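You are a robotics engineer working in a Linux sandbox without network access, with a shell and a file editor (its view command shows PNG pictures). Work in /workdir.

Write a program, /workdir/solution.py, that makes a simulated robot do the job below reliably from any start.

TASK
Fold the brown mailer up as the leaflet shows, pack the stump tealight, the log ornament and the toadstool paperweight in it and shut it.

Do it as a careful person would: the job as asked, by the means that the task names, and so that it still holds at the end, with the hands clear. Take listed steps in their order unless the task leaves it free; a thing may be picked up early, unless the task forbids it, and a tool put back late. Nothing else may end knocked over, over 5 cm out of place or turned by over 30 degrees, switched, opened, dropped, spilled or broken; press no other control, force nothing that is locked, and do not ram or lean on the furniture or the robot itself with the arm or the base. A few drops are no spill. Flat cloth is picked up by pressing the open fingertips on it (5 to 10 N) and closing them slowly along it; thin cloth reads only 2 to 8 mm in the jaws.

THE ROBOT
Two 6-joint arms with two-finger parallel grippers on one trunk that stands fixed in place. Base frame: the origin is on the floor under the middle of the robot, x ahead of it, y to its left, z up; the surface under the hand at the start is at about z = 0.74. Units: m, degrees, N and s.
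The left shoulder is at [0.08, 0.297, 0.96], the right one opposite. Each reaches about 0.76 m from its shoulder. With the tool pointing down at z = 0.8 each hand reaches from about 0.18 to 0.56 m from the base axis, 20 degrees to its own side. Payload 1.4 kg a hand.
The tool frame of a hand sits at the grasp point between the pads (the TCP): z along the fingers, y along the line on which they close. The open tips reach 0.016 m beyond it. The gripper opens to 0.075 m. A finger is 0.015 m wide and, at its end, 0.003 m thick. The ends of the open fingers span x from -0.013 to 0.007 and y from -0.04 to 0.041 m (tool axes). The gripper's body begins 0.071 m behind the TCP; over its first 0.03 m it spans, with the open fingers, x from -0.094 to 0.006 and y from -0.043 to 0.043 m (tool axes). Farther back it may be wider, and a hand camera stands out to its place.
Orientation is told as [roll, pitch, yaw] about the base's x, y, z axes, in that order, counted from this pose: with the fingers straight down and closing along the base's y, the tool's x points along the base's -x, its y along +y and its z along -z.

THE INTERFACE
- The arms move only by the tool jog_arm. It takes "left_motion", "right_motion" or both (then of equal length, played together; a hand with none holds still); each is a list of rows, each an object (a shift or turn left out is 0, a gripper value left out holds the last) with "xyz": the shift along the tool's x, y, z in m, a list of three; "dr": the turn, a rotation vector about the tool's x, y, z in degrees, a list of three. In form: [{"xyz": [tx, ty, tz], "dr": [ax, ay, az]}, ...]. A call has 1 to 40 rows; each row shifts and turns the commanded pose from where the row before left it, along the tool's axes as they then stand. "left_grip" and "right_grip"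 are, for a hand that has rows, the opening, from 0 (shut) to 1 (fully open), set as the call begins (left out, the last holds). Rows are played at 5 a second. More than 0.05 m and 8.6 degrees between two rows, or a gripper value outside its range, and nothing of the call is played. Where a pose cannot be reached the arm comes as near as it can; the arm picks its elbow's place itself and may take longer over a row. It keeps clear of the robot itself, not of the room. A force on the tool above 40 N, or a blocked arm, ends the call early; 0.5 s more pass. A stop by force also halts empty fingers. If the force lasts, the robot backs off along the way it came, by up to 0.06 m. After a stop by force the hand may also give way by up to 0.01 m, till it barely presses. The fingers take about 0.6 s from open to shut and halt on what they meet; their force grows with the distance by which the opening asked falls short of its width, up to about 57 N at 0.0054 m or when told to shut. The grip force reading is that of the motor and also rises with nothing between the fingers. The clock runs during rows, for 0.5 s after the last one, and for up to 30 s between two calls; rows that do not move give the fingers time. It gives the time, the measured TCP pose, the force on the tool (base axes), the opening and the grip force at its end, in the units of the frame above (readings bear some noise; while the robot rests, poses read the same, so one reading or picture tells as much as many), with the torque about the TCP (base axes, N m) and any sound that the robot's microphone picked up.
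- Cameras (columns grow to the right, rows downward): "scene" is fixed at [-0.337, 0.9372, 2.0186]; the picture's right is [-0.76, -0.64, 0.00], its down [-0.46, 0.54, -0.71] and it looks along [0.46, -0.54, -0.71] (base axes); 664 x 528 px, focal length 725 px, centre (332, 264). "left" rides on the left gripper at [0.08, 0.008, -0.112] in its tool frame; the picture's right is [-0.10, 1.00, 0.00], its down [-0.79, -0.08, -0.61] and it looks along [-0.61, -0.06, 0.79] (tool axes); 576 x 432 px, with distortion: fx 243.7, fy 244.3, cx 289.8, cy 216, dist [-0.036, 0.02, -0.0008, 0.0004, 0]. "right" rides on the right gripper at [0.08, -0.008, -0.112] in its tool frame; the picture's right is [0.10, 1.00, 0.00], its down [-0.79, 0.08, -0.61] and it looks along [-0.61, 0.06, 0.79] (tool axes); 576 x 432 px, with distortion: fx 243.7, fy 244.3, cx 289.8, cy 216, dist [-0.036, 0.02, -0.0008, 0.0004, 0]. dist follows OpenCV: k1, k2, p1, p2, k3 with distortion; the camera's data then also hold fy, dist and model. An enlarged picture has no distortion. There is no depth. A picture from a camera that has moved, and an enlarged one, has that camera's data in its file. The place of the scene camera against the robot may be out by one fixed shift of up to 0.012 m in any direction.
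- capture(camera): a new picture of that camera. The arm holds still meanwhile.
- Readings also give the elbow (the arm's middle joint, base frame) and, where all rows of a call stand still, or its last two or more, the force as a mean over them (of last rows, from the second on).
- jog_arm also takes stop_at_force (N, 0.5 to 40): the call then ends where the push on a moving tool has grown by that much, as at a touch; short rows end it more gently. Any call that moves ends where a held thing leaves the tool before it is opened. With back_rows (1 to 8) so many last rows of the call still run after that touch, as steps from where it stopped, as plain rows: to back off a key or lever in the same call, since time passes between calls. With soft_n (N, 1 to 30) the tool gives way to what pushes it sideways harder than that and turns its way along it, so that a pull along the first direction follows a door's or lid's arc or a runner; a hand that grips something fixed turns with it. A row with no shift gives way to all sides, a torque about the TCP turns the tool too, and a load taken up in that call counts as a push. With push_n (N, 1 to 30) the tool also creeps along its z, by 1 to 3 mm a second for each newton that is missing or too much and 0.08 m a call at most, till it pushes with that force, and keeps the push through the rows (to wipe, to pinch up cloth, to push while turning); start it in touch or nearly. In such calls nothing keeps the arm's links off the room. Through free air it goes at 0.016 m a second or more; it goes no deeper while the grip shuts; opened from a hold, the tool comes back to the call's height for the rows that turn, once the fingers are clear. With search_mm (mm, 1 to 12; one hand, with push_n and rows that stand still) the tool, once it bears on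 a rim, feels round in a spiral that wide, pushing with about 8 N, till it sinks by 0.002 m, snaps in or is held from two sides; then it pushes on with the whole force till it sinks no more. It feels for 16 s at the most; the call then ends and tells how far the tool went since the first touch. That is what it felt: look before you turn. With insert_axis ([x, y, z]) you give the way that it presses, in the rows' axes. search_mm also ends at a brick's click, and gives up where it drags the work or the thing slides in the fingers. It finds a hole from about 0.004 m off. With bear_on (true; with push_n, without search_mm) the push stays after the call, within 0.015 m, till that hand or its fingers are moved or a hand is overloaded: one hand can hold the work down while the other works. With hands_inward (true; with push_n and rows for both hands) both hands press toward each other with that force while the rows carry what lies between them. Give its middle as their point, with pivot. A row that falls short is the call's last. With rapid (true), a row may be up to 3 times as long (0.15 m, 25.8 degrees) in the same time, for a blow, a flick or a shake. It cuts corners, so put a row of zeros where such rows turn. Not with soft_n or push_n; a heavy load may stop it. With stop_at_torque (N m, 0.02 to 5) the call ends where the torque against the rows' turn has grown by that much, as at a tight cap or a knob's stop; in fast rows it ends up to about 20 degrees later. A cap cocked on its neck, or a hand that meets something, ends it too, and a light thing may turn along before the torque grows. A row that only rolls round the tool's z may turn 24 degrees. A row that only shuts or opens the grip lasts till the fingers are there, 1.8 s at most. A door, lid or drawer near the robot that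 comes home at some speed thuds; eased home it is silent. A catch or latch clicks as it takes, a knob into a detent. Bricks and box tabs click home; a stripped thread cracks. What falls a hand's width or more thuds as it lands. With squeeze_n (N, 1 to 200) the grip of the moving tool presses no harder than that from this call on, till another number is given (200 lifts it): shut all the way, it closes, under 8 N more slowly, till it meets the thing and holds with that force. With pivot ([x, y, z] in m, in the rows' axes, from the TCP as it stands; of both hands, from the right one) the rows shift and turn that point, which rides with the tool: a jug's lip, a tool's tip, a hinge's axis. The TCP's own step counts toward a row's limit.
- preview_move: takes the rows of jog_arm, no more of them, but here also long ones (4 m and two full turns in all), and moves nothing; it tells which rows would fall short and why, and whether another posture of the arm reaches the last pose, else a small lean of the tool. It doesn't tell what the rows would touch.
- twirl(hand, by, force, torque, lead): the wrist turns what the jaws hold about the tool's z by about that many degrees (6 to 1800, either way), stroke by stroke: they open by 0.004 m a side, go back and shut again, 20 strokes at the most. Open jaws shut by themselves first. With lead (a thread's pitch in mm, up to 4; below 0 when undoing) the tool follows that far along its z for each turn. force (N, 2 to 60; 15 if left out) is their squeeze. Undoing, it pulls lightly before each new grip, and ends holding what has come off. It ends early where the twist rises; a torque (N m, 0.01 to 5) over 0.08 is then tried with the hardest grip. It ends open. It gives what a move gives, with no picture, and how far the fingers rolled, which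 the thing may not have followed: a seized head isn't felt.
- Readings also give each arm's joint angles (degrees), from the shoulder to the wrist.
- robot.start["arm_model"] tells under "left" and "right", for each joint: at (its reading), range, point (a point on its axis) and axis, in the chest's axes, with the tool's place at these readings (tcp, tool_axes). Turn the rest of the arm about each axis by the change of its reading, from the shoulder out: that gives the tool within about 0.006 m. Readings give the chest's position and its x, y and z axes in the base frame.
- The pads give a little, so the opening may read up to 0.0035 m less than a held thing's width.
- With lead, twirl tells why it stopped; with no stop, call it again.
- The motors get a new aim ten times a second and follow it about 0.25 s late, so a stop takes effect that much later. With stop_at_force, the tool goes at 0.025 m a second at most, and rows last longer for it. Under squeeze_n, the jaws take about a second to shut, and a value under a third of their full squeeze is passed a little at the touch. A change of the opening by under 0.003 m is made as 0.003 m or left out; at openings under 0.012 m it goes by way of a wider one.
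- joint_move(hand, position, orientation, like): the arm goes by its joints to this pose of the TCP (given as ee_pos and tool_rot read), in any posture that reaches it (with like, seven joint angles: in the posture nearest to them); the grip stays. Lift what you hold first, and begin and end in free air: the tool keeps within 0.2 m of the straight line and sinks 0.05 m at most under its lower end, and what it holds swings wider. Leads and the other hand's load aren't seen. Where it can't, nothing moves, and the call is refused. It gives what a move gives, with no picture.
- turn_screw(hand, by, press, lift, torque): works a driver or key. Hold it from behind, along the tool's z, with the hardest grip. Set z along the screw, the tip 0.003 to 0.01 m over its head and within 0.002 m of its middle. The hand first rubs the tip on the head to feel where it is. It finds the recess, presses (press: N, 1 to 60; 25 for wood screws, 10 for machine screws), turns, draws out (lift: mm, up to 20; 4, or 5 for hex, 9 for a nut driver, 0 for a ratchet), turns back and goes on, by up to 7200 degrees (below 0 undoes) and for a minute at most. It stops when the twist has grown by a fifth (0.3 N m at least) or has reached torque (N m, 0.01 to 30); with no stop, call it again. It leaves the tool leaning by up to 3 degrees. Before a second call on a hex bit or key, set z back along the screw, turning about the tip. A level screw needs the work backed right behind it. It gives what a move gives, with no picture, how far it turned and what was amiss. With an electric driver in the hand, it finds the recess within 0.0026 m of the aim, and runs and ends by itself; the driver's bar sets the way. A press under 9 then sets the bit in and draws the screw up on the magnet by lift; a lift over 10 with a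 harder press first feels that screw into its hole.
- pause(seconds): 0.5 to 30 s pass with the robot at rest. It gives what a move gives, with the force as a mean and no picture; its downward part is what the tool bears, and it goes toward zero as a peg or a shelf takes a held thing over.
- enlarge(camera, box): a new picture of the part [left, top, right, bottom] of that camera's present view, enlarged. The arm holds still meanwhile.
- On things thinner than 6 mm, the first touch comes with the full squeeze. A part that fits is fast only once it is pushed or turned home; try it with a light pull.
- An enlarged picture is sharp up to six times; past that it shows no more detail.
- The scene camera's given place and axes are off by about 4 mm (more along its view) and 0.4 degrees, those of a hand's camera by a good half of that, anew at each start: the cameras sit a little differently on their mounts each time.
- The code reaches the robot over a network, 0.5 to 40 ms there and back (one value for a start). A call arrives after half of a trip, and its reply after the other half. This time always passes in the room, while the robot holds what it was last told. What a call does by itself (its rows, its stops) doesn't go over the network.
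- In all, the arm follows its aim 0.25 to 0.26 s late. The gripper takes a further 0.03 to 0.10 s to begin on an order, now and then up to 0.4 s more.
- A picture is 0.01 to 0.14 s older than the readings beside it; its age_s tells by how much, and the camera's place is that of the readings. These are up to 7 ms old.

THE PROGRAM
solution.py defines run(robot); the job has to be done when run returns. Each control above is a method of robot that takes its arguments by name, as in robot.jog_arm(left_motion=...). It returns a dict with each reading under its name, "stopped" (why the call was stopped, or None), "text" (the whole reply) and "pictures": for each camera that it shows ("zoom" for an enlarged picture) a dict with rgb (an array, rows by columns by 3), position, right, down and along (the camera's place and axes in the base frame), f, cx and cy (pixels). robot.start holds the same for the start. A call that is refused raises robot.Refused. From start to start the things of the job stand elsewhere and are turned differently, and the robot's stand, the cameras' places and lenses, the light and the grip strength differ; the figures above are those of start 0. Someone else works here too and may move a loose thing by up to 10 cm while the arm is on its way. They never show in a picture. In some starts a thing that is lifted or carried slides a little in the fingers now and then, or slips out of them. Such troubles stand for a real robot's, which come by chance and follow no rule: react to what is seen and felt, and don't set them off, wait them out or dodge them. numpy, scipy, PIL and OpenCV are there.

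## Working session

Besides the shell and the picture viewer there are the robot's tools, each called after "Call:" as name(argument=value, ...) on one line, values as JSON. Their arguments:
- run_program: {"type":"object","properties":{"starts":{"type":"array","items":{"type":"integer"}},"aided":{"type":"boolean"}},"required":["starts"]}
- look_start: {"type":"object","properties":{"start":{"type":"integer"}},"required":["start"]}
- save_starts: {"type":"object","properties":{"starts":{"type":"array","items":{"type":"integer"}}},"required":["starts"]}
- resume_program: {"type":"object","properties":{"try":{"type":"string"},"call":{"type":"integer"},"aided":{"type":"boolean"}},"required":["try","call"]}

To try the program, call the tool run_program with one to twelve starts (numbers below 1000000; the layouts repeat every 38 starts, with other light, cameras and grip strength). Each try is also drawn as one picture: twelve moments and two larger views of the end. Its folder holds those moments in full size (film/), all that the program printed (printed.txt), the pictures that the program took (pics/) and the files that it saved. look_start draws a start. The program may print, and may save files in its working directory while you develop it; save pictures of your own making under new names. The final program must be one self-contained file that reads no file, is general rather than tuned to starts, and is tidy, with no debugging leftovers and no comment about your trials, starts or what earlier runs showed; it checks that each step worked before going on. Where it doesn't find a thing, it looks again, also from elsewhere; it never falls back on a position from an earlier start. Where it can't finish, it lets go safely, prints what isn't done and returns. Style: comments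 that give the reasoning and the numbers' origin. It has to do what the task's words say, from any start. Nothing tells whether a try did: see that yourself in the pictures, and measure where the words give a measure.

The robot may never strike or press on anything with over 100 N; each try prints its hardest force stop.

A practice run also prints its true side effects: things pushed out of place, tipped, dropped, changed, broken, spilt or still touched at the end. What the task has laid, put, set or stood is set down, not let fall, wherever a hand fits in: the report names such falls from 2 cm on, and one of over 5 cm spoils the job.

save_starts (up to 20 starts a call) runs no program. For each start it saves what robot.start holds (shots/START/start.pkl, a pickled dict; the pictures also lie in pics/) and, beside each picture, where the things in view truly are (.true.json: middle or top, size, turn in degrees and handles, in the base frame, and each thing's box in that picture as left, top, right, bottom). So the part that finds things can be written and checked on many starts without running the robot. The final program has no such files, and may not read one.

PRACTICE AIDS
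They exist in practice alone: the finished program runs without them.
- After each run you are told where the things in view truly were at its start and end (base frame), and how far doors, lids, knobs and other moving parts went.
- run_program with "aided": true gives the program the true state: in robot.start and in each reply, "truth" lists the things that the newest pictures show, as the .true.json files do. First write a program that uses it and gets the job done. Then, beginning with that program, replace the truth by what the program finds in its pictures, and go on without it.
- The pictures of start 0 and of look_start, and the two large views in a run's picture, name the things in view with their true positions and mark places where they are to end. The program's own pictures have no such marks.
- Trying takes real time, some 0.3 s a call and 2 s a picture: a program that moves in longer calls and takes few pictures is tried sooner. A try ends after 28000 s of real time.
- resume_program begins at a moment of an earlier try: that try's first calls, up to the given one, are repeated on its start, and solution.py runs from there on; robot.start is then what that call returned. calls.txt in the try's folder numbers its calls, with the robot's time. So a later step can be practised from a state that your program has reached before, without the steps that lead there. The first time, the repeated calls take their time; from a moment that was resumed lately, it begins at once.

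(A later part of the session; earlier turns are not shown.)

```bash
cd /workdir && cat src/d_motion.py src/e_watch.py
```

```text
# ---------------------------------------------------------------------- motion

class Failed(Exception):
    """A step that could not be done."""


class Missed(Exception):
    """An attempt that went wrong on the way: a move was stopped, or the fingers are empty."""


# Degrees by which each joint gives way to 1 N m, servo and structure together.
GIVE = np.array([.7, .75, .7, 4.3, 4.5, 5.5])
# Points of the hand in the tool frame. The tips touch a surface about 2 mm before their nominal 16.
TIP = np.array([0., 0., 18.])


def lifted(pose, height):
    return pose[0] + height * UP, pose[1]


def pressing(hand, pose, point, force):
    """The command under which the soft arm stands at pose while this point of the tool exerts force."""
    p, R = pose
    solution = joints(hand, p, R)
    if solution is None:
        return pose
    contact = p + R @ point
    for give, pivot, axis in list(zip(GIVE, *solution[1:]))[::-1]:
        Q = turn(axis * give * (axis @ cross(contact - pivot, force)) / 1000)
        p, R = pivot + Q @ (p - pivot), Q @ R
    return p, R


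class Rig:
    """The robot, commanded in true poses."""

    def __init__(self, robot):
        self.robot, self.reply = robot, robot.start
        self.belief = Belief()
        self.scene0 = robot.start.get('pictures', {}).get('scene')
        self.rng = np.random.default_rng(0)
        self.command = {hand: tool_reading(self.reply, hand) for hand in HANDS}    # the robot keeps this between calls
        self.goal = {hand: self.pose(hand) for hand in HANDS}
        self.trim = {hand: np.zeros(3) for hand in HANDS}
        self.clicks = 0

    def pose(self, hand):
        return self.belief.true_pose(hand, *tool_reading(self.reply, hand))

    def force(self, hand):
        return np.array(self.reply.get(hand + '_mean force', self.reply[hand + '_contact_force']))

    def opening(self, hand):
        return self.reply[hand + '_width'] * 1000

    def move(self, paths, step=40, swing=8, grip=None, rest=0, **options):
        """Take the hands through their lists of poses, in step with each other. step and swing are the
        mm and degrees of a row, which lasts 0.2 s; grip gives openings in mm."""
        grip = grip or {}
        hands = [hand for hand in HANDS if hand in paths or hand in grip]
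        dense = {hand: [self.goal[hand]] for hand in hands}
        for k in range(max([len(path) for path in paths.values()], default=0)):
            legs = {hand: (dense[hand][-1], paths[hand][k] if k < len(paths.get(hand, ())) else dense[hand][-1])
                    for hand in hands}
            count = max(max(np.linalg.norm(b[0] - a[0]) / step, np.linalg.norm(turn_vector(a[1].T @ b[1])) / swing)
                        for a, b in legs.values())
            count = max(1, int(np.ceil(count - .01)))
            for hand, (a, b) in legs.items():
                dense[hand] += [blend(a, b, (i + 1) / count) for i in range(count)]
        rows = {}
        for hand in hands:
            rows[hand] = self.rows(hand, dense[hand], hand in paths) + [{'xyz': [0, 0, 0]}] * rest
            rows[hand] = rows[hand] or [{'xyz': [0, 0, 0]}]
        for first in range(0, len(rows[hands[0]]), 40):
            call = {hand + '_motion': rows[hand][first:first + 40] for hand in hands}
            call.update({hand + '_grip': width / 75 for hand, width in grip.items()})
            self.reply = self.robot.jog_arm(**call, **options)
            self.clicks += self.reply['text'].partition('heard:')[2].count('click')
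            if self.reply['stopped'] or 'out of reach' in self.reply['text']:
                self.settle()
                raise Missed

    def rows(self, hand, poses, moving):
        """Rows through the poses after the first. What the belief has changed since the last call,
        and with it the reading that belongs to the first pose, is spread over them."""
        if not moving:
            return [{'xyz': [0, 0, 0]}] * (len(poses) - 1)
        readings = [self.belief.read_pose(hand, p + self.trim[hand], R) for p, R in poses]
        p, R = self.command[hand]
        shift, twist = p - readings[0][0], turn_vector(R @ readings[0][1].T)
        rows = []
        for k, (q, Q) in enumerate(readings[1:], 1):
            left = max(0, 1 - k / min(len(poses) - 1, 6))
            q, Q = q + left * shift, turn(left * twist) @ Q
            move, spin = R.T @ (q - p), turn_vector(R.T @ Q)
            # A row may not exceed 50 mm or 8.6 degrees; what is cut off goes into the next.
            move, spin = move * min(1, 49 / (np.linalg.norm(move) + 1e-9)), spin * min(1, 8.55 / (np.linalg.norm(spin) + 1e-9))
            rows.append({'xyz': (move / 1000).tolist(), 'dr': spin.tolist()})
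            p, R = p + R @ move, R @ turn(spin)
        self.command[hand], self.goal[hand] = (p, R), poses[-1]
        return rows

    def settle(self):
        """Command both hands to where they stand. That takes their loads off, and after a stop it is
        the only way to know the commanded poses again, from which all rows count."""
        for hand in HANDS:
            self.command[hand], self.goal[hand] = tool_reading(self.reply, hand), self.pose(hand)
            self.relax(hand)
            with suppress(self.robot.Refused):
                self.reply = self.robot.joint_move(hand=hand, position=list(self.reply[hand + '_ee_pos']),
                                                   orientation=list(self.reply[hand + '_tool_rot']))

    def steer(self, hand, pose, tip, force, tolerance=3., reach=30., tries=2, others=None, **options):
        """Bring a point of the tool to its place in pose while it exerts about this force. Friction in
        the joints and the creases leaves it up to 25 mm behind; it then aims that much farther, up to
        reach. Returns by how much it still misses."""
        (W, _), mirror = self.bench(), np.array([1, SIDE[hand], 1])
        tip, command = mirror * tip, pressing(hand, pose, mirror * tip, W @ (mirror * force))
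        paths = {hand: [command], **(others or {})}
        for attempt in range(tries + 1):
            self.move(paths, **options)
            p, R = self.pose(hand)
            miss = pose[0] + pose[1] @ tip - p - R @ tip
            if np.linalg.norm(miss) < tolerance or attempt == tries:
                return np.linalg.norm(miss)
            self.trim[hand] = (self.trim[hand] + miss).clip(-reach, reach)
            paths, options = {hand: [command]}, {}

    def pinch(self, hand, squeeze, least, most, rest=5):
        """Shut the fingers and make sure, by their opening in mm, that they hold what they should."""
        self.move({}, grip={hand: 0}, rest=rest, squeeze_n=squeeze)
        if not least < self.opening(hand) < most:
            raise Missed

    def relax(self, *hands):
        """Drop what steer has added, over the first rows of the next move."""
        for hand in hands:
            self.trim[hand] = np.zeros(3)

    def look(self, camera, box=None):
        if box is None:
            picture = self.robot.capture(camera=camera)['pictures'][camera]
        else:
            picture = self.robot.enlarge(camera=camera, box=box)['pictures']['zoom']
        return View(camera, picture, self.reply)

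    def scene_box(self, centre, radius):
        """The part of the scene picture that holds a ball around centre."""
        view = View('scene', self.scene0, self.reply)
        c, R, _ = self.belief.camera(view, self.belief.x)
        local = (centre - c) @ R
        half = np.minimum(view.focal[0] * radius / local[2] * np.array([view.width / view.height, 1]), view.centre)
        middle = np.clip(view.pixels(local), half, 2 * view.centre - half)
        return [int(k) for k in (*(middle - half), *(middle + half))]

    def observe(self, view, jitter=1., need=.45):
        """Update the belief from a view, if that bears out enough of the outline. Returns that share."""
        belief = self.belief
        belief.reset(belief.at['jitter'], 0, jitter * np.array([.3, .3, .3, .07, .07, .07]) * (.2 if view.name == 'scene' else 1))
        x = lock_on(belief, view, belief.x.copy(), self.rng)
        fit = fit_outline(belief, view, x, (10, 7, 5, 4, 3, 3))
        if fit is None:
            return 0
        x, P, outline, support = fit
        share = np.mean(support > .2)
        self.last_fit = outline, support, belief.x.copy(), x
        if share >= need:
            belief.x, belief.P = x, P
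        return share

    def place(self, point, R=None):
        """A point, or a pose, of the mailer's frame in the base frame."""
        M, origin = self.belief.frame()
        point = M @ np.asarray(point, float) + origin
        return point if R is None else (point, M @ R)

    def bench(self):
        """The mailer's frame, turned by quarters to lie nearest to the base frame."""
        M, origin = self.belief.frame()
        return M @ rz(-90 * round(self.belief.x[self.belief.at['mailer']][2] / 90)), origin

    def at(self, hand, ahead, out, z, yaw=0, lean=0, roll=0, tip=TIP, force=None):
        """A pose at the mailer, told alike for both hands: ahead is away from the robot and out toward
        the hand's own side. yaw turns the fins inward, roll swings the tips inward. tip is the point of
        the tool that goes to the place, its y outward; force (ahead, out, up) is what it exerts there."""
        W, origin = self.bench()
        mirror = np.array([1, SIDE[hand], 1])
        R = W @ attitude(-SIDE[hand] * yaw, lean, -SIDE[hand] * roll)
        pose = origin + W @ (mirror * (ahead, out, z)) - R @ (mirror * tip), R
        return pose if force is None else pressing(hand, pose, mirror * tip, W @ (mirror * force))

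    def spot(self, hand, tip=TIP):
        """Where a point of the tool is, as (ahead, out, z)."""
        (W, origin), (p, R) = self.bench(), self.pose(hand)
        mirror = np.array([1, SIDE[hand], 1])
        return mirror * (W.T @ (p + R @ (mirror * tip) - origin))


# --------------------------------------------------------------------- looking

# Hand poses as (x, y to the hand's own side, height, inward yaw, lean, inward roll).
# Round the blank, in attitudes like those of the work, to measure the arms' errors:
CALIBRATION = ((-40, 160, 130, 45, 0, 0), (30, 160, 70, 95, 0, -20), (-20, 140, 60, 80, 25, 15),
               (-50, 140, 70, 30, 25, -25), (-40, 90, 70, -15, 10, 25), (10, 130, 60, 5, -5, -5))
# High over the table's sides. Between them, these show it all to the hands' cameras and the scene camera:
LOOKOUTS = ((300, 400, 210, 20, 0, 0), (380, 340, 240, -25, 20, 0), (420, 270, 240, 25, 35, 0), (330, 290, 230, 70, 10, 0))


class Watcher(Rig):
    """The robot with what it has seen of the table, the mailer and the three things."""

    def __init__(self, robot):
        super().__init__(robot)
        self.hues, self.things = {}, {}
        self.table = self.rear = None

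    @property
    def mailer(self):
        return self.belief.x[self.belief.at['mailer']].copy()

    def angle(self, crease):
        return self.belief.x[self.belief.index(crease)]

    def expect(self, angles, spread=6):
        """Tell the belief how a move should have left these creases."""
        for crease, angle in angles.items():
            self.belief.reset(self.belief.index(crease), angle, spread)

    def both_to(self, x, y, z, yaw, lean, roll, origin=(0, 0)):
        self.move({hand: [(np.r_[origin, TABLE] + (x, y * side, z), attitude(-yaw * side, lean, -roll * side))]
                   for hand, side in SIDE.items()}, grip={hand: 0 for hand in HANDS})

    def sight(self, view):
        return Sight(self.belief, view, self.hues[view.name], self.table)

    def calibrate(self):
        """Find the blank and measure the arms' errors on it."""
        for lookout in LOOKOUTS:
            self.belief = belief = Belief()
            self.both_to(*lookout)
            view = self.look('scene')
            (x, y, yaw), share = find_blank(belief, view)
            if share < .4:
                continue
            belief.reset(belief.at['mailer'], (x, y, wrap(yaw + 90) - 90), [12, 12, 2])
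            self.observe(view)
            close = self.look('scene', self.scene_box(self.place((0, 70, 0)), 230))
            self.observe(close)
            hues = {'scene': [card_hue(belief, close)], 'left': [], 'right': []}
            origin = self.place((0, 50, 0))[:2].clip((390, -40), (420, 50))
            for pose in CALIBRATION:
                self.both_to(*pose, origin)
                for hand in HANDS:
                    view = self.look(hand)
                    if self.observe(view) >= .45:
                        hues[hand].append(card_hue(belief, view))
            if all(len(hues[hand]) >= 4 for hand in HANDS):
                self.hues = {camera: np.median(values) for camera, values in hues.items()}
                return
        raise Failed('find the flat mailer')

    def explore(self):
        """Map the table and find the three things."""
        views = []
        for lookout in LOOKOUTS[::-1]:
            self.both_to(*lookout)
            views += [self.look(camera) for camera in ('scene', *HANDS)]
        self.table, self.rear = map_table([self.sight(view) for view in views], self.mailer)
        self.note_things(views)
        for name in SHAPES:
            if name not in self.things and not self.search(name):
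                raise Failed('find the ' + name)

    def note_things(self, views):
        """Take each thing's place from the view that shows it best. Returns the names of those seen."""
        outlines, best = card_outlines(self.mailer, self.belief.angles()), {}
        for view in views:
            for name, (quality, place) in find_things(self.sight(view), outlines).items():
                if quality > best.get(name, 0):
                    best[name], self.things[name] = quality, place
        return list(best)

    def search(self, name):
        """Look for a thing all over the table. False if it is nowhere."""
        for lookout in LOOKOUTS:
            self.both_to(*lookout)
            if name in self.note_things([self.look(camera) for camera in ('scene', *HANDS)]):
                return True
        return False

    def measure(self, *doubtful, hands=HANDS):
        """Update the mailer's place and creases from the scene camera and these hands' cameras. The
        doubtful creases may stand anyhow; those in a tuple have turned alike. Returns the views."""
        belief = self.belief
        views = [self.look('scene', self.scene_box(self.place((0, 40, 40)), 260))] + [self.look(hand) for hand in hands]
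        sights = [self.sight(view) for view in views]
        areas = [sight.scale(self.place((0, 0, 0))) ** 2 for sight in sights]
        terms = np.eye(len(belief.x))
        slides = terms[belief.at['mailer']] * [[1], [1], [.5]]
        groups = [[belief.index(crease) for crease in np.atleast_1d(group)] for group in doubtful]

        def cover(x):
            outlines = card_outlines(x[belief.at['mailer']], belief.angles(x))
            surprise = abs(x - belief.x)[belief.at['creases']].sum()
            return sum(sight.cover(outlines) * area for sight, area in zip(sights, areas)) - 3 * surprise      # mm2

        x = climb(cover, belief.x, slides)
        for group in groups:
            least = -36 if 'ear' in CREASES[group[0] - belief.at['creases'].start] else 0
            x = max([x] + [np.where(terms[group].any(0), angle, x) for angle in range(least, 109, 9)], key=cover)
        x = climb(cover, x, np.r_[slides, [terms[group].sum(0) for group in groups] or slides[:0]])
        belief.reset(belief.at['mailer'], x[belief.at['mailer']], [4, 4, 1.5])
        for crease, angle in belief.angles().items():
            if abs(angle) > 3:          # a crease that was bent has some 20 degrees of play
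                belief.loosen(belief.index(crease), 1.5)
        for group in groups:
            belief.reset(group, x[group], 4)
        for view in views:
            self.observe(view, need=.3)
        return views
```

```bash
cd /workdir && cat src/f_porter.py src/h_job.py dev/x0.py
```

```text
# ------------------------------------------------------------- carrying things

OTHER = {'left': 'right', 'right': 'left'}
GRIP = np.array([-3., 0., 10.])         # the middle of the pads' ends, in the tool frame
WIDTH = {LOG: 21, STUMP: 47, TOADSTOOL: 45}
OPENING = {LOG: 45, STUMP: 75, TOADSTOOL: 72}


def low_pose(spot, R, opening):
    """The hand round a thing at spot (x, y), its lowest corner just clear of the table."""
    drop = -((block(-7, 5, -opening / 2, opening / 2, TIP[2], TIP[2]) - GRIP) @ R[2]).min()
    return np.r_[spot[:2], TABLE + 1 + drop] - R @ GRIP, R


def slot(name):
    """Where a thing goes in the box and how the hand stands there: (ahead, out, yaw, lean).

    The log lies across the middle and the round ones beside it, 8 mm from it and from the wings.
    The fingers widen toward the hand, so they close along the box on the log, which goes in first,
    and across it on the others. The lean keeps their fins off the lid and the log."""
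    return (2, 0, 0, 30) if name == LOG else (1, 44, 90, 18)


class Porter(Watcher):

    def __init__(self, robot):
        super().__init__(robot)
        self.hand_for = {}
        self.taken = None

    def share_out(self):
        """Each hand gets the round thing nearer to it, the log goes to the hand on its side."""
        right, left = sorted((STUMP, TOADSTOOL), key=lambda name: self.things[name][1])
        self.hand_for = {LOG: 'left' if self.things[LOG][1] > 0 else 'right', left: 'left', right: 'right'}

    def inside_table(self, spot):
        return cv2.pointPolygonTest(self.table[:, :2].astype(np.float32), (float(spot[0]), float(spot[1])), True)

    def rear_at(self, y):
        return np.interp(y, GRID[0, :, 1], self.rear)

    def obstacles(self, handled):
        """Points on all that a hand must keep off: standing card, the other things, the leaflet, which
        leans back by over 30 degrees, and whatever stands beside the table."""
        card = card_points(self.mailer, self.belief.angles())
        heights = range(0, 170, 20)
        foot = np.c_[self.rear, GRID[0, :, 1], np.full(len(self.rear), TABLE)][::3]
        sides = self.table[abs(self.table[:, 1]) > 480]
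        return cKDTree(np.concatenate(
            [card[card[:, 2] > TABLE + 10]] + [laid(SHAPES[name], place) for name, place in self.things.items() if name != handled]
            + [foot + (.55 * z, 0, z) for z in heights] + [sides + z * UP for z in heights[3:]]))

    @staticmethod
    def room(hand, poses, points, obstacles=None):
        """The least of what these poses leave to the joints' limits, the chest and the obstacles, less
        a reserve of 5 degrees, 30 mm and 10 mm, and 10 at the most."""
        least = 10
        for p, R in poses:
            least = min(least, joint_margin(hand, p, R) - 5, off_chest(points @ R.T + p) - 30)
            if obstacles is not None and least > -5:
                least = min(least, obstacles.query(points @ R.T + p, distance_upper_bound=20)[0].min() - 10)
        return least

    def packing(self, name, place, obstacles=None):
        """The best grip from which the thing at place can go to its slot as it is held: (room, tool axes)."""
        hand, (*_, yaw, lean) = self.hand_for[name], slot(name)
        points, options = hand_points(OPENING[name]), []
        for way in (place[2], place[2] + 180) if name == LOG else range(0, 360, 15):
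            pose = low_pose(place, attitude(way, lean), OPENING[name])
            room = self.room(hand, (pose, lifted(pose, 70)), points, obstacles)
            options.append((room - abs(wrap(way + yaw * SIDE[hand] / 2)) / 60, room, pose[1]))
        return max(options, key=lambda option: option[0])[1:]

    def parking(self, name, zone):
        """A grip and the nearest spot outside the zone from where the thing can be packed: (tool axes, spot, turn)."""
        hand, place, opening = self.hand_for[name], self.things[name], OPENING[name]
        points, obstacles, grips = hand_points(opening), self.obstacles(name), []
        for way in (place[2], place[2] + 180) if name == LOG else range(0, 360, 20):
            for lean in (15, 0, 30, -15, 45):
                for roll in (0, -8, 8, -16, 16, -24, 24) if name == LOG else (0,):
                    pose = low_pose(place, attitude(way, lean, roll), opening)
                    room = self.room(hand, (pose, lifted(pose, 70)), points, obstacles)
                    grips.append((room - abs(lean - 15) / 12 - abs(roll) / 3 - abs(wrap(way)) / 90, room, pose))
        grips.sort(key=lambda grip: -grip[0])
        spots = np.array([(x, y * SIDE[hand]) for x in range(280, 560, 20) for y in range(180, 500, 20)], float)
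        others = np.array([other[:2] for key, other in self.things.items() if key != name])
        spots = spots[(zone.query(spots)[0] > 68) & (cKDTree(others).query(spots)[0] > 95)]
        spots = [spot for spot in spots if self.inside_table(spot) > 50 and spot[0] < self.rear_at(spot[1]) - 60]
        # Near is good, and so is the middle of the arm's reach.
        spots.sort(key=lambda spot: np.linalg.norm(spot - place[:2]) + np.linalg.norm(spot - (400, 330 * SIDE[hand])))
        for spot in spots:
            for spin in (0, 30, -30, 60, -60, 90, -90):
                if self.packing(name, np.r_[spot, place[2] + spin])[0] < 8:
                    continue
                for _, room, pose in grips[:10]:
                    end = low_pose(spot, rz(spin) @ pose[1], opening)
                    way = lifted(blend(pose, end, .5), 30), end, lifted(end, 70)
                    if room > -5 and self.room(hand, way, points, obstacles) > 0:
                        return pose[1], spot, spin
        raise Failed('find room for the ' + name)

    def travel(self, hand, pose, **options):
        """Through free air to a pose over the table, turning the way that the wrist allows."""
        start = lifted(self.goal[hand], max(0, TABLE + 110 - self.goal[hand][0][2]))
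        end = lifted(pose, max(0, TABLE + 110 - pose[0][2]))
        middle = blend(start, end, .5)
        if joint_margin(hand, *middle) < 5:
            middle = (middle[0] + (380, 300 * SIDE[hand], TABLE + 130)) / 2, attitude(0, 15)
        self.move({hand: [start, middle, end, pose]}, **options)

    def take(self, name, choose_grip):
        """Grip a thing with the tool axes that choose_grip gives for its latest place. It may have been
        moved, so the hand looks again from right above it. Returns the thing's foot in the tool frame."""
        hand = self.hand_for[name]
        for _ in range(5):
            before = self.things[name]
            self.travel(hand, lifted(low_pose(before, choose_grip(), OPENING[name]), 65), grip={hand: OPENING[name]})
            if name not in self.note_things([self.look(hand)]):
                raise Missed
            if np.linalg.norm(self.things[name][:2] - before[:2]) < 20:
                break
        place = self.things[name]
        R = self.goal[hand][1]
        if name == LOG:
            R = rz(wrap(2 * (place[2] - before[2])) / 2) @ R
        pose = low_pose(place, R, OPENING[name])
        self.steer(hand, lifted(pose, 24), GRIP, (0, 0, 0), 2, reach=8, step=20)
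        self.steer(hand, pose, GRIP, (0, 0, 0), 2.5, reach=8, tries=1, step=10)
        self.pinch(hand, 15, WIDTH[name] - 7, WIDTH[name] + 7, rest=7)
        p, R = self.pose(hand)
        foot = R.T @ (np.r_[place[:2], TABLE] - p) * (1, 0, 1)
        self.taken = foot, np.r_[place[:2], TABLE], R
        return foot

    def still_holding(self, name):
        if abs(self.opening(self.hand_for[name]) - WIDTH[name]) > 7:
            raise Missed

    def set_down(self, name, foot, spot, R, opening):
        """Lower the held thing till its foot is at spot, let go and rise."""
        hand, pose = self.hand_for[name], (spot - R @ foot, R)
        self.steer(hand, lifted(pose, 6), foot, (0, 0, 0), 2, reach=8, step=12)
        self.still_holding(name)
        self.move({hand: [lifted(pose, -1.5)]}, step=4)
        self.move({}, grip={hand: opening}, rest=3)
        self.taken = None
        self.relax(hand)
        self.move({hand: [lifted(pose, 25), lifted(pose, 85)]}, step=25)

    def put_back(self, name):
        """Return a thing that is still in the hand to where it was taken from."""
        taken, self.taken, hand = self.taken, None, self.hand_for[name]
        if taken is not None:
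            self.still_holding(name)
            foot, spot, R = taken
            ahead, out, z = self.spot(hand, foot)
            height = max(z, 80 if max(abs(ahead), abs(out)) < 130 else 25)
            self.move({hand: [lifted(self.goal[hand], height - z), (spot + height * UP - R @ foot, R)]}, step=25)
            self.set_down(name, *taken, OPENING[name])

    def park(self, name, zone):
        """Carry a thing out of the zone, just high enough to pass over what is in between."""
        hand, plan = self.hand_for[name], []

        def choose_grip():
            plan[:] = self.parking(name, zone)
            return plan[0]
        foot = self.take(name, choose_grip)
        (_, spot, spin), start, pose = plan, self.things[name], self.goal[hand]
        others = cKDTree([other[:2] for key, other in self.things.items() if key != name])
        height = 12 if others.query(np.linspace(start[:2], spot, 20))[0].min() > 85 else 30
        R = rz(spin) @ pose[1]
        self.move({hand: [lifted(pose, height)]}, step=12)
        self.move({hand: [(np.r_[spot, TABLE + height] - R @ foot, R)]}, step=30)
        self.set_down(name, foot, np.r_[spot, TABLE], R, OPENING[name])
        self.things[name] = np.r_[spot, start[2] + spin]

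    def pack(self, name):
        """Carry a thing round the wing and over the side wall to its slot."""
        hand, (ahead, out, yaw, lean) = self.hand_for[name], slot(name)
        foot = self.take(name, lambda: self.packing(name, self.things[name], self.obstacles(name))[1])
        tip = foot * (1, SIDE[hand], 1)
        pose, beside = self.goal[hand], self.at(hand, -12, 185, 80, yaw, lean, 0, tip)
        way = [lifted(pose, 30), blend(lifted(pose, 30), beside, .5), beside]
        if joint_margin(hand, *way[1]) < 5:
            way[1] = way[1][0], attitude(0, lean)
        self.move({hand: way[:1]}, step=15)
        self.relax(hand)
        self.move({hand: way[1:]}, step=30)
        self.still_holding(name)
        self.move({hand: [self.at(hand, -8, out, 78, yaw, lean, 0, tip)]}, step=25)
        self.steer(hand, self.at(hand, ahead, out, 30, yaw, lean, 0, tip), foot, (0, 0, 0), 2, reach=8, step=15)
        p, R = self.at(hand, ahead, out, CARD, yaw, lean, 0, tip)
        self.set_down(name, foot, p + R @ foot, R, WIDTH[name] + 9)
        del self.things[name]
        self.look(hand)
        self.move({hand: [self.at(hand, -15, out, 100, yaw, lean), self.at(hand, -25, 180, 120, yaw, lean)]})


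# --------------------------------------------------------------------- the job

EAR_IN = 65


class Job(Folder):
    """The steps in the leaflet's order, each checked in pictures and tried again if need be."""

    def survey(self, *doubtful):
        with suppress(Missed):
            self.stand_by()
        self.note_things(self.measure(*doubtful))

    def achieve(self, what, action, done, doubtful=(), station=None, tries=4):
        for attempt in range(tries):
            if station is not None:
                self.bring(station)
            try:
                action(attempt)
            except Missed:
                self.withdraw()
            self.survey(*doubtful)
            if done():
                return
        raise Failed(what)

    def plan_stations(self):
        """Where the mailer is worked on. The arms bend a crease well only if it runs ahead between
        them, so the lid first lies to the side that is nearer, and then away from the robot."""
        self.lid_hand = 'left' if self.mailer[2] > -90 else 'right'
        self.front_hand, side = OTHER[self.lid_hand], SIDE[self.lid_hand]
        edge = min(x for x in range(100, 600, 5) if self.inside_table((x, 0)) > 0)
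        foot = self.rear_at(np.arange(-100, 101, 5)).min()
        # A side flap reaches 220 mm from the middle, and the base 93 mm.
        self.first = np.array([max(min(390, foot - 235), edge + 95, 350), -35 * side, 90 * side - 90.])
        self.second = np.array([max(420, edge + 85), 0, -90.])

    def zone(self, station):
        """Points of the table that the card and the low hands will still pass over."""
        places = list(self.route(station))
        lanes = [(self.second, y) for y in range(-270, 271, 30)]
        if station is self.first:
            places += list(np.linspace(self.first, self.second, 12))
            lanes += [(self.first, y * SIDE[self.lid_hand]) for y in range(-240, 331, 30)]
        angles = {} if station is self.first else self.belief.angles()
        card = np.concatenate([card_points(place, angles)[::3] for place in places])
        hands = [place[:2] + (x, y) for place, y in lanes for x in (-45, 0, 45)]
        return cKDTree(np.r_[card[card[:, 2] < TABLE + 30, :2], hands])

    def handle(self, name, action):
        """Do something with a thing. If that goes wrong, get clear and look for it again."""
        try:
            action()
        except Missed:
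            with suppress(Missed):
                self.put_back(name)
            self.withdraw()
            if not self.search(name):
                raise Failed('find the ' + name)

    def clear_way(self, station):
        zone = self.zone(station)
        for _ in range(10):
            gaps = {name: zone.query(place[:2])[0] for name, place in self.things.items()}
            in_way = [name for name in gaps if gaps[name] < 50]
            if not in_way:
                return
            name = max(in_way, key=lambda name: abs(self.things[name][1]))
            self.handle(name, lambda: self.park(name, zone))
            self.survey()
        raise Failed('clear the table for the folding')

    def bring(self, station, slack=(35, 35, 10)):
        """Have the mailer at its station, with the things out of the way."""
        for _ in range(7):
            self.clear_way(station)
            if (abs(self.mailer - station) < slack).all():
                return
            try:
                if self.angle('back') < 30:
                    self.slide_blank(station)
                elif self.angle('front') > 55 and self.angle('lid') < 15:
                    self.shift_box(station)
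                else:
                    return
            except Missed:
                self.withdraw()
            self.survey()
        raise Failed('move the mailer to where both arms reach it')

    def put_in(self, name):
        for _ in range(6):
            self.bring(self.second)
            if self.packing(name, self.things[name], self.obstacles(name))[0] < 0:
                self.handle(name, lambda: self.park(name, self.zone(self.second)))
            else:
                self.handle(name, lambda: self.pack(name))
            self.survey()
            if name not in self.things:
                return
        raise Failed('pack the ' + name)

    def set_up(self):
        self.settle()
        self.calibrate()
        self.explore()
        self.share_out()
        self.plan_stations()
        self.survey()
        self.bring(self.first, (15, 20, 5))

    def walls(self):
        angle = self.angle
        self.achieve('start the front and back walls', self.start_walls, lambda: angle('front') > 12 and angle('back') > 6,
                     (('base', 'back'), 'base', 'front'), self.first)
        self.achieve('fold the back wall up', self.back_wall, lambda: angle('back') > 65, ('back', 'back ear+', 'back ear-'), self.first)
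        self.achieve('fold the front wall up', self.front_wall, lambda: angle('front') > 65, ('front', 'front ear+', 'front ear-'))
        self.bring(self.second, (20, 20, 5))

    def all_ears(self):
        for hand in HANDS:
            ears = 'back ear' + END[hand], 'front ear' + END[hand]
            self.achieve('fold the ears in', partial(self.ears, hand), lambda: min(map(self.angle, ears)) > EAR_IN,
                         (*ears, 'front', 'back'), self.second)

    def outer_walls(self):
        for hand in HANDS:
            side = 'outer' + END[hand], 'inner' + END[hand]
            self.achieve('fold the outer walls up', partial(self.raise_side, hand), lambda: self.angle(side[0]) > 22, side, self.second, 6)

    def inner_walls(self):
        for hand in HANDS[::-1]:
            side = 'outer' + END[hand], 'top' + END[hand], 'inner' + END[hand]
            clicks = self.clicks
            self.achieve('roll the inner walls down', partial(self.lock_side, hand),
                         lambda: self.clicks > clicks and self.angle(side[0]) > 80, side[:1], self.second)

    def contents(self):
        for name in SHAPES:
            self.put_in(name)

    def wings(self):
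        for hand in HANDS[::-1]:
            wing = 'wing' + END[hand]
            self.achieve('fold the wings in', partial(self.wing, hand), lambda: self.angle(wing) > 78, (wing,), self.second)

    def lid(self):
        self.achieve('shut the lid', self.shut, lambda: self.angle('lid') > 84, ('lid', 'tuck'), self.second)

    STEPS = ('set_up', 'walls', 'all_ears', 'outer_walls', 'inner_walls', 'contents', 'wings', 'lid')


def run(robot):
    job = Job(robot)
    try:
        for step in job.STEPS:
            getattr(job, step)()
    except Failed as failure:
        job.withdraw()
        print('Not done: could not', failure)


# ---- development helpers
import builtins, pickle, time, sys, traceback
np.set_printoptions(precision=1, suppress=True, linewidth=200)
_log = open('log.txt', 'w')
_states = open('states.pkl', 'wb') if _log.name == 'log.txt' else None
def log(*a): builtins.print(*a, file=_log, flush=True)
TN = {'front wall': 'front', 'back wall': 'back', 'lid': 'lid', 'tuck flap': 'tuck'}
for _a, _e in (('right', '+'), ('left', '-')):
    TN.update({_a + ' front ear': 'front ear' + _e, _a + ' back ear': 'back ear' + _e, _a + ' outer wall': 'outer' + _e, _a + ' wall top': 'top' + _e, _a + ' inner wall': 'inner' + _e, _a + ' wing': 'wing' + _e, _a + ' lid wing': 'wing' + _e})
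def true_angles(r):
    d = {TN.get(t['name'][13:], t['name']): t['now'] for t in r.get('truth', []) if 'now' in t}
    m = true_mailer(r)
    return d if m is None else {**d, 'base': m[3]}
def true_mailer(r):
    for t in r.get('truth', []):
        if t['name'] == 'brown mailer': return np.array([t['centre'][0] * 1000, t['centre'][1] * 1000, t['yaw'], t['tilt']])
def true_things(r): return {t['name']: np.r_[np.array(t['centre']) * 1000, t['yaw'], t['tilt']] for t in r.get('truth', []) if t['name'] in SHAPES}
def abbr(k): return k.replace('front ear', 'fe').replace('back ear', 'be').replace('outer', 'o').replace('inner', 'i').replace('top', 't').replace('wing', 'w').replace('front', 'F').replace('back', 'B')
def short(d, lim=1.5): return ' '.join('%s%d' % (abbr(k) + ':', round(d[k])) for k in CREASES if k in d and abs(d[k]) > lim)
def ints(a): return '-' if a is None else '(' + ','.join('%d' % round(k) for k in a) + ')'
STATE = None; UNTIL = None
class Spy:
    def __init__(s, robot): s.robot = robot; s.n = 0; s.start = s.last = robot.start; s.Refused = robot.Refused; s.angles = {}; s.things = {}
    def __getattr__(s, name):
        def call(**kw):
            r = getattr(s.robot, name)(**kw); s.n += 1; s.last = r; s.angles.update(true_angles(r)); s.things.update(true_things(r))
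            odd = [l for l in r['text'].split('\n') if l and not l.startswith(('time', 'left_', 'right_', 'chest', 'stops so far', 'left joints allow', 'right joints allow'))]
            if odd and name not in ('capture', 'enlarge'): log('!! #%d' % s.n, name, len(kw.get('left_motion', kw.get('right_motion', ()))), ' | '.join(odd)[:300])
            return r
        return call
class Lab(Job):
    step = 0
    def __init__(s, robot):
        super().__init__(Spy(robot))
        if STATE: s.restore()
    def state(s):
        return pickle.dumps({**{k: v for k, v in s.__dict__.items() if k not in ('robot', 'reply', 'last_fit', 'belief')}, 'call': s.robot.n, 'belief': s.belief.__dict__, 'scene0': {**s.scene0, 'rgb': s.scene0['rgb'].shape}})
    def mark(s, name):
        log('MARK', name, s.robot.n, '%.0fs' % s.reply['time']); open('mark_%s.pkl' % name, 'wb').write(s.state())
    def restore(s):
        import zlib, base64
        d = pickle.loads(zlib.decompress(base64.b64decode(STATE))); s.belief.__dict__.update(d.pop('belief')); s.robot.n = d.pop('call'); s.__dict__.update(d)
        s.scene0['rgb'] = np.zeros(s.scene0['rgb'], np.uint8)
    def move(s, paths, *a, **kw):
        f = sys._getframe(1)
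        while f.f_code.co_name in ('steer', 'pinch', '<lambda>', 'brace'): f = f.f_back
        for h, w in paths.items():
            m = min(joint_margin(h, *p) for p in w)
            if m < 0: log('   MARGIN', f.f_code.co_name, h, round(m), [None if joints(h, *p) is None else ints(joints(h, *p)[0]) for p in w if joint_margin(h, *p) == m][:1])
        pickle.dump((s.robot.n, s.state()), _states); _states.flush()
        try: super().move(paths, *a, **kw)
        finally: s.say(f.f_code.co_name + ':%d' % s.robot.n, list(paths) or list(kw.get('grip', ())))
    def say(s, tag, hands=()):
        r = s.reply; o = ['  %.0fs' % r['time'], tag]; W, og = s.bench()
        for h in hands:
            m = np.array([1, SIDE[h], 1]); p, R = s.goal[h]
            o += [h[0].upper(), ints(m * (W.T @ (p + R @ TIP - og))) + '>' + ints(s.spot(h)), 'F' + ints(-m * (W.T @ s.force(h))), 'w%.1f' % s.opening(h)]
        log(*o, '|', short(true_angles(r)), ints(true_mailer(r)), *[k[0] + ints(v) for k, v in true_things(r).items() if 'take' in tag or 'pack' in tag or 'park' in tag or 'set_down' in tag])
    def shot(s, u=0, v=0, z=20, radius=130):
        return s.look('scene', s.scene_box(s.place((u, v, z)), radius))
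    def look(s, camera, box=None):
        v = super().look(camera, box); v.call = s.robot.n
        pickle.dump(dict(view={**{k: x for k, x in v.__dict__.items() if k not in ('warmth', 'hue')}, 'rgb': cv2.imencode('.png', v.rgb)[1]}, state=s.state(), angles=dict(s.robot.angles), things=dict(s.robot.things),
                         reply={k: x for k, x in s.robot.last.items() if k != 'pictures'}), open('view%03d.pkl' % s.robot.n, 'wb'))
        return v
    def observe(s, view, *a, **kw):
        sh = super().observe(view, *a, **kw); s.shares = getattr(s, 'shares', '')[-80:] + ' %.2f' % sh
        return sh
    def calibrate(s):
        super().calibrate(); log('CAL', s.shares, ints(s.mailer), ints(true_mailer(s.robot.start)), s.hues)
    def plan_stations(s):
        super().plan_stations(); log('PLAN', s.first, s.second, 'foot', s.rear_at(np.arange(-300, 301, 100)), 'table y', s.table[:, 1].min(), s.table[:, 1].max(), {k[0]: (ints(v), s.hand_for[k][0], ints(s.robot.things.get(k))) for k, v in s.things.items()})
    def measure(s, *d, **kw):
        s.shares = ''; m0 = s.mailer; n = s.robot.n + 1; views = super().measure(*d, **kw); tr = s.robot.angles; a = s.belief.angles()
        log('SEE', n, s.shares, ints(s.mailer), 'moved', ints(s.mailer - m0), ' '.join('%s=%d/%s' % (abbr(k), round(a[k]), round(tr[k]) if k in tr else '?') for k in dict.fromkeys(k for g in d for k in np.atleast_1d(g))),
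            '| err', short({k: v - tr[k] for k, v in a.items() if k in tr}, 5.5))
        return views
    def achieve(s, what, action, *a, **kw):
        def act(k): log('TRY', what, k, s.robot.n); action(k)
        super().achieve(what, act, *a, **kw)
    def withdraw(s): log('!! WITHDRAW', [f.name + ':%d' % f.lineno for f in traceback.extract_tb(sys.exc_info()[2])][-4:]); super().withdraw()
    def park(s, name, zone): log('PARK', name, ints(s.things[name])); super().park(name, zone)
    def pack(s, name): log('PACK', name, ints(s.things[name])); super().pack(name)
    def search(s, name): log('!! SEARCH', name); return super().search(name)
def run(robot):
    s = Lab(robot)
    try:
        for k in range(s.step, len(s.STEPS)):
            s.step = k; s.mark(s.STEPS[k])
            if s.STEPS[k] == UNTIL: return
            getattr(s, s.STEPS[k])()
        s.shot(0, 0, 50, 120); log('DONE', s.robot.n, '%.0fs' % s.reply['time'], short(s.robot.angles))
    except Failed as e: s.withdraw(); log('FAILED', e); print('FAILED', e)
    except Exception: log('CRASH', traceback.format_exc()); print('CRASH')
```

```bash
cd /workdir && sed -n 1,260p src/g_fold.py
```

```text
# --------------------------------------------------------------------- folding

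PAD = np.array([0, 12.5, 17.5])         # the inner corner of the outer fingertip, with the fingers 25 mm open
HEEL = np.array([4, 0, 16.5])           # the tips' edge on the camera's side
BAR = np.array([6, 0, -67.5])           # where the fingers' carrier bridges the gap between them
TCP = np.zeros(3)
END = {'left': '-', 'right': '+'}       # the box's end on each hand's side while the lid is at the far side


def toward(angle):
    return np.array([cos(angle), sin(angle)])


def upright(angle):
    """(ahead, up) along a panel that has turned by angle from upright toward the robot."""
    return np.array([-sin(angle), cos(angle)])


class Folder(Porter):
    """The moves of the folding. Each begins and ends with the hands clear of the card.

    A crease springs back to about half of the largest angle that it has been bent to, so every
    one that has to stand by itself is bent nearly flat first."""

    def __init__(self, robot):
        super().__init__(robot)
        self.lid_hand = self.front_hand = self.clamped = None

    def sideways(self):
        return abs(wrap(self.mailer[2] + 90)) > 45

    def over_lid(self, hand):
        """The way in over the standing lid while that is on the hand's side. Only a leaning hand gets this high."""
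        return [self.at(hand, 0, 190, 245, 0, 25, 35), self.at(hand, 20, -25, 245, 0, 35, 20), self.at(hand, 10, -30, 170, -10, 25, 0)]

    def stand_by(self, *hands):
        """Up, then aside, with the cameras on the mailer."""
        origin = np.r_[self.mailer[:2].clip((370, -60), (470, 60)), TABLE]
        out = 250 if self.sideways() or self.angle('back') < 45 else 200
        paths = {}
        for hand in hands or HANDS:
            pose = self.goal[hand]
            paths[hand] = [lifted(pose, max(0, TABLE + 100 - pose[0][2]))]
            if hand == self.lid_hand and self.sideways() and self.angle('back') > 45 and self.spot(hand)[1] < 60:
                paths[hand] = self.over_lid(hand)[::-1]
            R = attitude(-50 * SIDE[hand], 10)
            paths[hand].append((origin + (-40, out * SIDE[hand], 150) - R @ TIP, R))
        self.move(paths)

    def withdraw(self):
        """After a move that went wrong: take the loads off, let go and get clear."""
        steps = (self.settle,
                 lambda: self.move({}, grip={hand: min(75, self.opening(hand) + 20) for hand in HANDS}, rest=3),
                 lambda: self.move({hand: [(p - 30 * R[:, 2], R)] for hand, (p, R) in self.goal.items()}, step=15),
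                 self.stand_by, self.settle)
        for step in steps:
            with suppress(Missed):
                step()

    # ----------------------------------------------------------- moving the card

    def route(self, target):
        """Places (x, y, yaw) from where the mailer is to target, 20 mm or 6 degrees apart, clear of the leaflet."""
        start = self.mailer
        count = int(max(np.linalg.norm(target[:2] - start[:2]) / 20, abs(target[2] - start[2]) / 6)) + 1
        route = np.linspace(start, target, count + 1)
        for place in route[1:-1]:
            points = card_points(place, self.belief.angles())
            place[0] -= max(0, (points[:, 0] + 20 - self.rear_at(points[:, 1])).max())
        return route

    @staticmethod
    def dragging(hand, point, force=np.zeros(3)):
        R = attitude(0, 15, -25 * SIDE[hand])
        return pressing(hand, (point - R @ TIP, R), TIP, force)

    def drag_paths(self, route):
        """For each hand the path of a spot on the card, such that both can follow the route farthest."""
        spots = np.array([(u, v, CARD) for u in (-60, 0, 60) for v in (-85, 0, 85, 165, 240)]
                         + [(s * u, v, CARD) for s in (1, -1) for u, v in ((122, 0), (188, 0), (112, 82), (112, -82))], float)
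        paths = np.stack([laid(spots, place) for place in route], 1)
        # The spots must be over the table, 240 mm out so that the camera clears the chest, and 70 mm
        # apart sideways so that the wrists clear each other.
        room = {hand: np.array([[min(joint_margin(hand, *self.dragging(hand, p)), p[0] - 240, self.inside_table(p) - 20)
                                 for p in path] for path in paths]) for hand in HANDS}
        best = (0, None)
        for i, left in enumerate(paths):
            for j, right in enumerate(paths):
                slack = np.min([room['left'][i], room['right'][j], left[:, 1] - right[:, 1] - 70], 0)
                count = np.argmin(np.r_[slack > 5, False])
                apart = np.linalg.norm(spots[i] - spots[j])
                if count > 1 and apart > 160:
                    score = count + min(slack[:count].min(), 30) / 60 + min(apart, 280) / 600
                    if score > best[0]:
                        best = score, {'left': left[:count], 'right': right[:count]}
        if best[1] is None:
            raise Failed('reach the mailer with both hands')
        return best[1]

    def slide_blank(self, target):
        """Pressed fingertips grip the card better than the table does, so it follows them."""
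        route = self.route(target)
        paths = self.drag_paths(route)

        def both(index, heights, load=0):
            return {hand: [self.dragging(hand, path[index] + z * UP, -load * UP) for z in heights] for hand, path in paths.items()}
        self.move(both(0, (80, 14)), grip={hand: 0 for hand in HANDS})
        self.move(both(0, (2,)), step=6)
        self.move(both(0, (2,), 4), step=6)
        self.move({hand: [self.dragging(hand, p, 4 * (.5 * unit(p - before) - UP)) for before, p in zip(path, path[1:])]
                   for hand, path in paths.items()}, step=20, rest=1)
        self.move(both(-1, (8, 90)))
        self.belief.reset(self.belief.at['mailer'], route[len(paths['left']) - 1], [15, 15, 8])

    def shift_box(self, target):
        """Take the standing front wall between the fingers and move the box by it."""
        hand = self.lid_hand if self.sideways() else 'left' if target[1] + self.mailer[1] > 0 else 'right'
        R, route = attitude(90 - 90 * SIDE[hand], 15), self.route(target)

        def grip(place, v=-54, z=30):
            return laid(np.array([30 * SIDE[hand], v, z]), place) - rz(place[2]) @ R @ TIP, rz(place[2]) @ R
        above = -54 - 50 * cos(self.angle('front'))
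        way = self.over_lid(hand) if self.sideways() else [grip(route[0], above, 130)]
        self.move({hand: way + [grip(route[0], above, 80)]}, grip={hand: 40})
        self.move({hand: [grip(route[0], above), grip(route[0])]}, step=15)
        self.pinch(hand, 30, 1, 5)
        self.move({hand: [grip(place, z=36) for place in route] + [grip(target)]}, step=25, swing=6)
        self.move({}, grip={hand: 30}, rest=2)
        self.belief.reset(self.belief.at['mailer'], target, [8, 8, 3])
        self.move({hand: [grip(target, z=100)]})

    # ---------------------------------------------------- the front and back walls

    def on_arc(self, hand, ahead, crease, angle, radius, roll, tip=TIP, gap=0, along=0, across=0):
        """A pose at a panel that stands at angle on a crease, which runs ahead at out = crease. The tip
        is radius from the crease and gap under the panel; it pushes along the panel and across it."""
        out, z = (crease, CARD / 2) + radius * toward(angle) + gap * toward(angle - 90)
        return self.at(hand, ahead, out, z, 0, 0, roll, tip, (0, *(across * toward(angle + 90) - along * toward(angle))))

    def catch_edge(self, hand, ahead, edge, push):
        """Press a pad against the cut edge of card that lies flat. No finger gets under it, but the
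        pad's friction takes it up."""
        def pad(out, z, inward=0, down=0):
            return self.at(hand, ahead, out, z, 0, 0, 20, PAD, (0, -inward, -down))
        self.move({hand: [pad(edge + 15, 100), pad(edge + 20, 50), pad(edge + 7, 12)]}, grip={hand: 25}, squeeze_n=40)
        self.move({hand: [pad(edge + 7, 1, 0, 2)]}, step=5)
        self.move({hand: [pad(edge, 1, *force) for force in ((3, 4), (6, 4), (push, 3), (push, 1))]}, step=8)

    def start_walls(self, attempt):
        """Bend the back and the front crease enough for a finger to get under the lid and the front wall.

        The front wall is too short to be raised by its edge against its crease. So the base is tipped
        up with it, about the back crease, until the fingers can take the wall by its faces."""
        holder, hand, lane, push = self.lid_hand, self.front_hand, -28, 10 + 2 * attempt      # beside the thumb notch

        def anchor(out, z, force=None):
            return self.at(holder, lane, out, z, 90, 30, force=force)

        def by_edge(angle, radius=165, roll=20, along=0, across=0):
            return self.on_arc(hand, lane, -54, angle, radius, roll, PAD, 0, along, across)

        def by_faces(crease, angle, radius):
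            return self.on_arc(hand, lane, crease, angle, radius, 62, TCP)
        self.move({holder: [anchor(72, 90), anchor(72, 14)]}, grip={holder: 60})
        self.move({holder: [anchor(72, 3), anchor(72, 5, (0, -5, -22))]}, step=7, swing=3)
        self.measure(('base', 'back'), hands=[hand])
        if self.angle('base') < 8:
            self.catch_edge(hand, lane, 112, push)
            self.move({hand: [by_edge(a, along=push, across=min(1.5, a / 6)) for a in (1, 4, 10, 20, 32, 45, 56)]}, step=45)
            self.move({hand: [by_edge(45, along=5), by_edge(35, along=3), by_edge(27), by_edge(27, 190, 30)]}, step=20)
            self.expect({'base': 13, 'back': 13})
            self.measure(('base', 'back'), hands=[hand])
            if self.angle('base') < 7:
                raise Missed
        tilt = self.angle('base') + self.angle('front') * 45 / 153
        self.move({hand: [by_faces(-54, tilt, 205)]}, grip={hand: 40})
        self.move({hand: [by_faces(-54, tilt, 153)]}, step=20)
        self.pinch(hand, 30, 1, 5)
        self.move({holder: [anchor(72, 12), anchor(97, 90)]})
        self.move({hand: [self.at(hand, lane, *((54, CARD / 2) + 45 * toward(a)), 0, 0, 90 - a, TCP, (0, 0, -4))
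                          for a in (30, 40, 52)]}, step=10)
        self.move({hand: [by_faces(54, 28, 45)]}, step=10)
        self.move({}, grip={hand: 25}, rest=2)
        self.move({hand: [by_faces(54, 28, 95)]})
        self.expect({'front': 21, 'base': self.angle('back') / 2})

    def overbend(self, hand, lane, radius, roll, far_enough):
        """Press a wall on, nearly down to the base, and let it come back. From 135 degrees on its ears
        bear on the side flaps and bend back, which is why the force has to grow."""
        for force in (7, 10, 13, 15, 17, 19, 21, 23):
            self.move({hand: [self.on_arc(hand, lane, 54, min(117 + 3.3 * force, 168), radius, roll, gap=3, across=force)]}, step=10)
            _, out, z = self.spot(hand)
            if np.degrees(np.arctan2(z - CARD / 2, out - 54)) > far_enough:
                break
        self.move({hand: [self.on_arc(hand, lane, 54, a, 45, 45, gap=3) for a in (145, 125, 105, 85, 70)]}, step=15)

    def back_wall(self, _):
        """Scoop up the lid by its far end, then slide down it to the back wall."""
        holder, hand = self.front_hand, self.lid_hand

        def hold(out, z, roll=54, force=None):
            return self.at(holder, 0, out, z, 0, 0, roll, force=force)
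        self.move({holder: [hold(120, 90, 45), hold(32, 70), hold(32, 18)]}, grip={holder: 0})
        self.move({holder: [hold(32, 3), hold(32, 5, force=(0, -1, -22))]}, step=7, swing=3)
        self.move({hand: [self.at(hand, 0, out, z, 0, 0, 45) for out, z in ((310, 110), (295, 25), (250, 12))]}, grip={hand: 0})
        spiral = ((15, 195), (30, 195), (45, 195), (60, 195), (75, 190), (85, 150), (90, 100), (92, 45))
        self.move({hand: [self.on_arc(hand, 0, 54, a, r, 45, gap=3, across=150 / r) for a, r in spiral]}, step=25)
        self.move({hand: [self.on_arc(hand, 0, 54, a, 42, 45, gap=3, across=4.5) for a in (105, 125)]}, step=12)
        self.overbend(hand, 0, 46, 35, 155.5)
        self.move({hand: [self.at(hand, 0, 140, 60, 0, 0, 45), self.at(hand, 0, 200, 100, 0, 0, 45)]}, step=25)
        self.expect({'back': 88, 'back ear+': -35, 'back ear-': -35})
        self.expect({'base': 0}, .2)
        self.move({holder: [hold(30, 12, 50), hold(100, 60, 48)]})

    def front_wall(self, _):
        holder, hand, lane = self.lid_hand, self.front_hand, 60      # the hands pass each other

        def hold(out, z, force=None):
            return self.at(holder, -10, out, z, -25, 22, 0, force=force)
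        self.move({holder: self.over_lid(holder) + [hold(-25, 35), hold(24, 18)],
                   hand: [self.at(hand, lane, 150, 60, 0, 0, 48)]}, grip={holder: 0, hand: 0})
        self.move({holder: [hold(24, 3), hold(24, 5, (0, -1, -22))]}, step=7, swing=3)
        self.move({hand: [self.at(hand, lane, 125, 10, 0, 0, 48), self.at(hand, lane, 99, 7, 0, 0, 48)]}, step=20)
        arc = ((15, 42), (30, 44), (45, 48), (60, 52), (75, 54), (90, 54), (110, 52), (125, 50))
        self.move({hand: [self.on_arc(hand, lane, 54, a, r, 55, gap=3, across=4.5) for a, r in arc]}, step=12)
        self.overbend(hand, lane, 48, 52, 149)
        self.move({hand: [self.at(hand, lane, 140, 80, 0, 0, 40), self.at(hand, 0, 230, 140, 0, 10, 30)]}, step=25)
        self.expect({'front': 83, 'front ear+': -28, 'front ear-': -28})
        self.move({holder: [hold(22, 20), hold(-15, 80)]})

    # --------------------------------------------------- the ears and the side walls

    @contextmanager
    def base_held(self, hand):
        """Press the shut fingertips on the base, between the walls."""
        def hold(z, force=None):
            return self.at(hand, -8, 40, z, 0, 30, 12, force=force)
        self.move({hand: [self.at(hand, -15, 150, 150, 5, 25, 12), hold(110), hold(18)]}, grip={hand: 0})
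        self.move({hand: [hold(4), hold(6, (0, 0, -22))]}, step=12, swing=3)
        yield
        self.move({hand: [hold(10)]}, step=20)
        self.move({hand: [self.at(hand, -12, 42, 100, 0, 30, 12), self.at(hand, -25, 170, 135, 0, 25, 15)]})

    def ear(self, hand, wall):
        """Sweep an ear round until it nearly lies on its wall."""
        crease, sign = wall + ' ear' + END[hand], 1 if wall == 'back' else -1
        # Yaw, lean and roll along the sweep that keep the fins off the walls.
        attitudes = {'back': ((0, 0, 0, 0, 0), (5, 5, 25, 40, 45), (45, 50, 45, 38, 33)),
                     'front': ((0, 0, -25, -30, -35), (5, 5, 0, -10, -15), (45, 50, 48, 45, 42))}[wall]

        def pose(angle, force=0, radius=40, above=0, lean=0, gap=6):
            # The push also brings the wall more upright for a while.
            stand = min(90, self.angle(wall) + np.interp(angle, (0, 20, 70, 110), (0, 12, 8, 0)))

            def off_wall(out, up, inward):
                return np.array([sign * (up * cos(stand) - inward * sin(stand)), out, up * sin(stand) + inward * cos(stand)])
            push = off_wall(-sin(angle), 0, cos(angle))
            spot = (sign * 54, 89.8, CARD / 2 + above) + off_wall(radius * cos(angle), 17, radius * sin(angle)) - gap * push
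```

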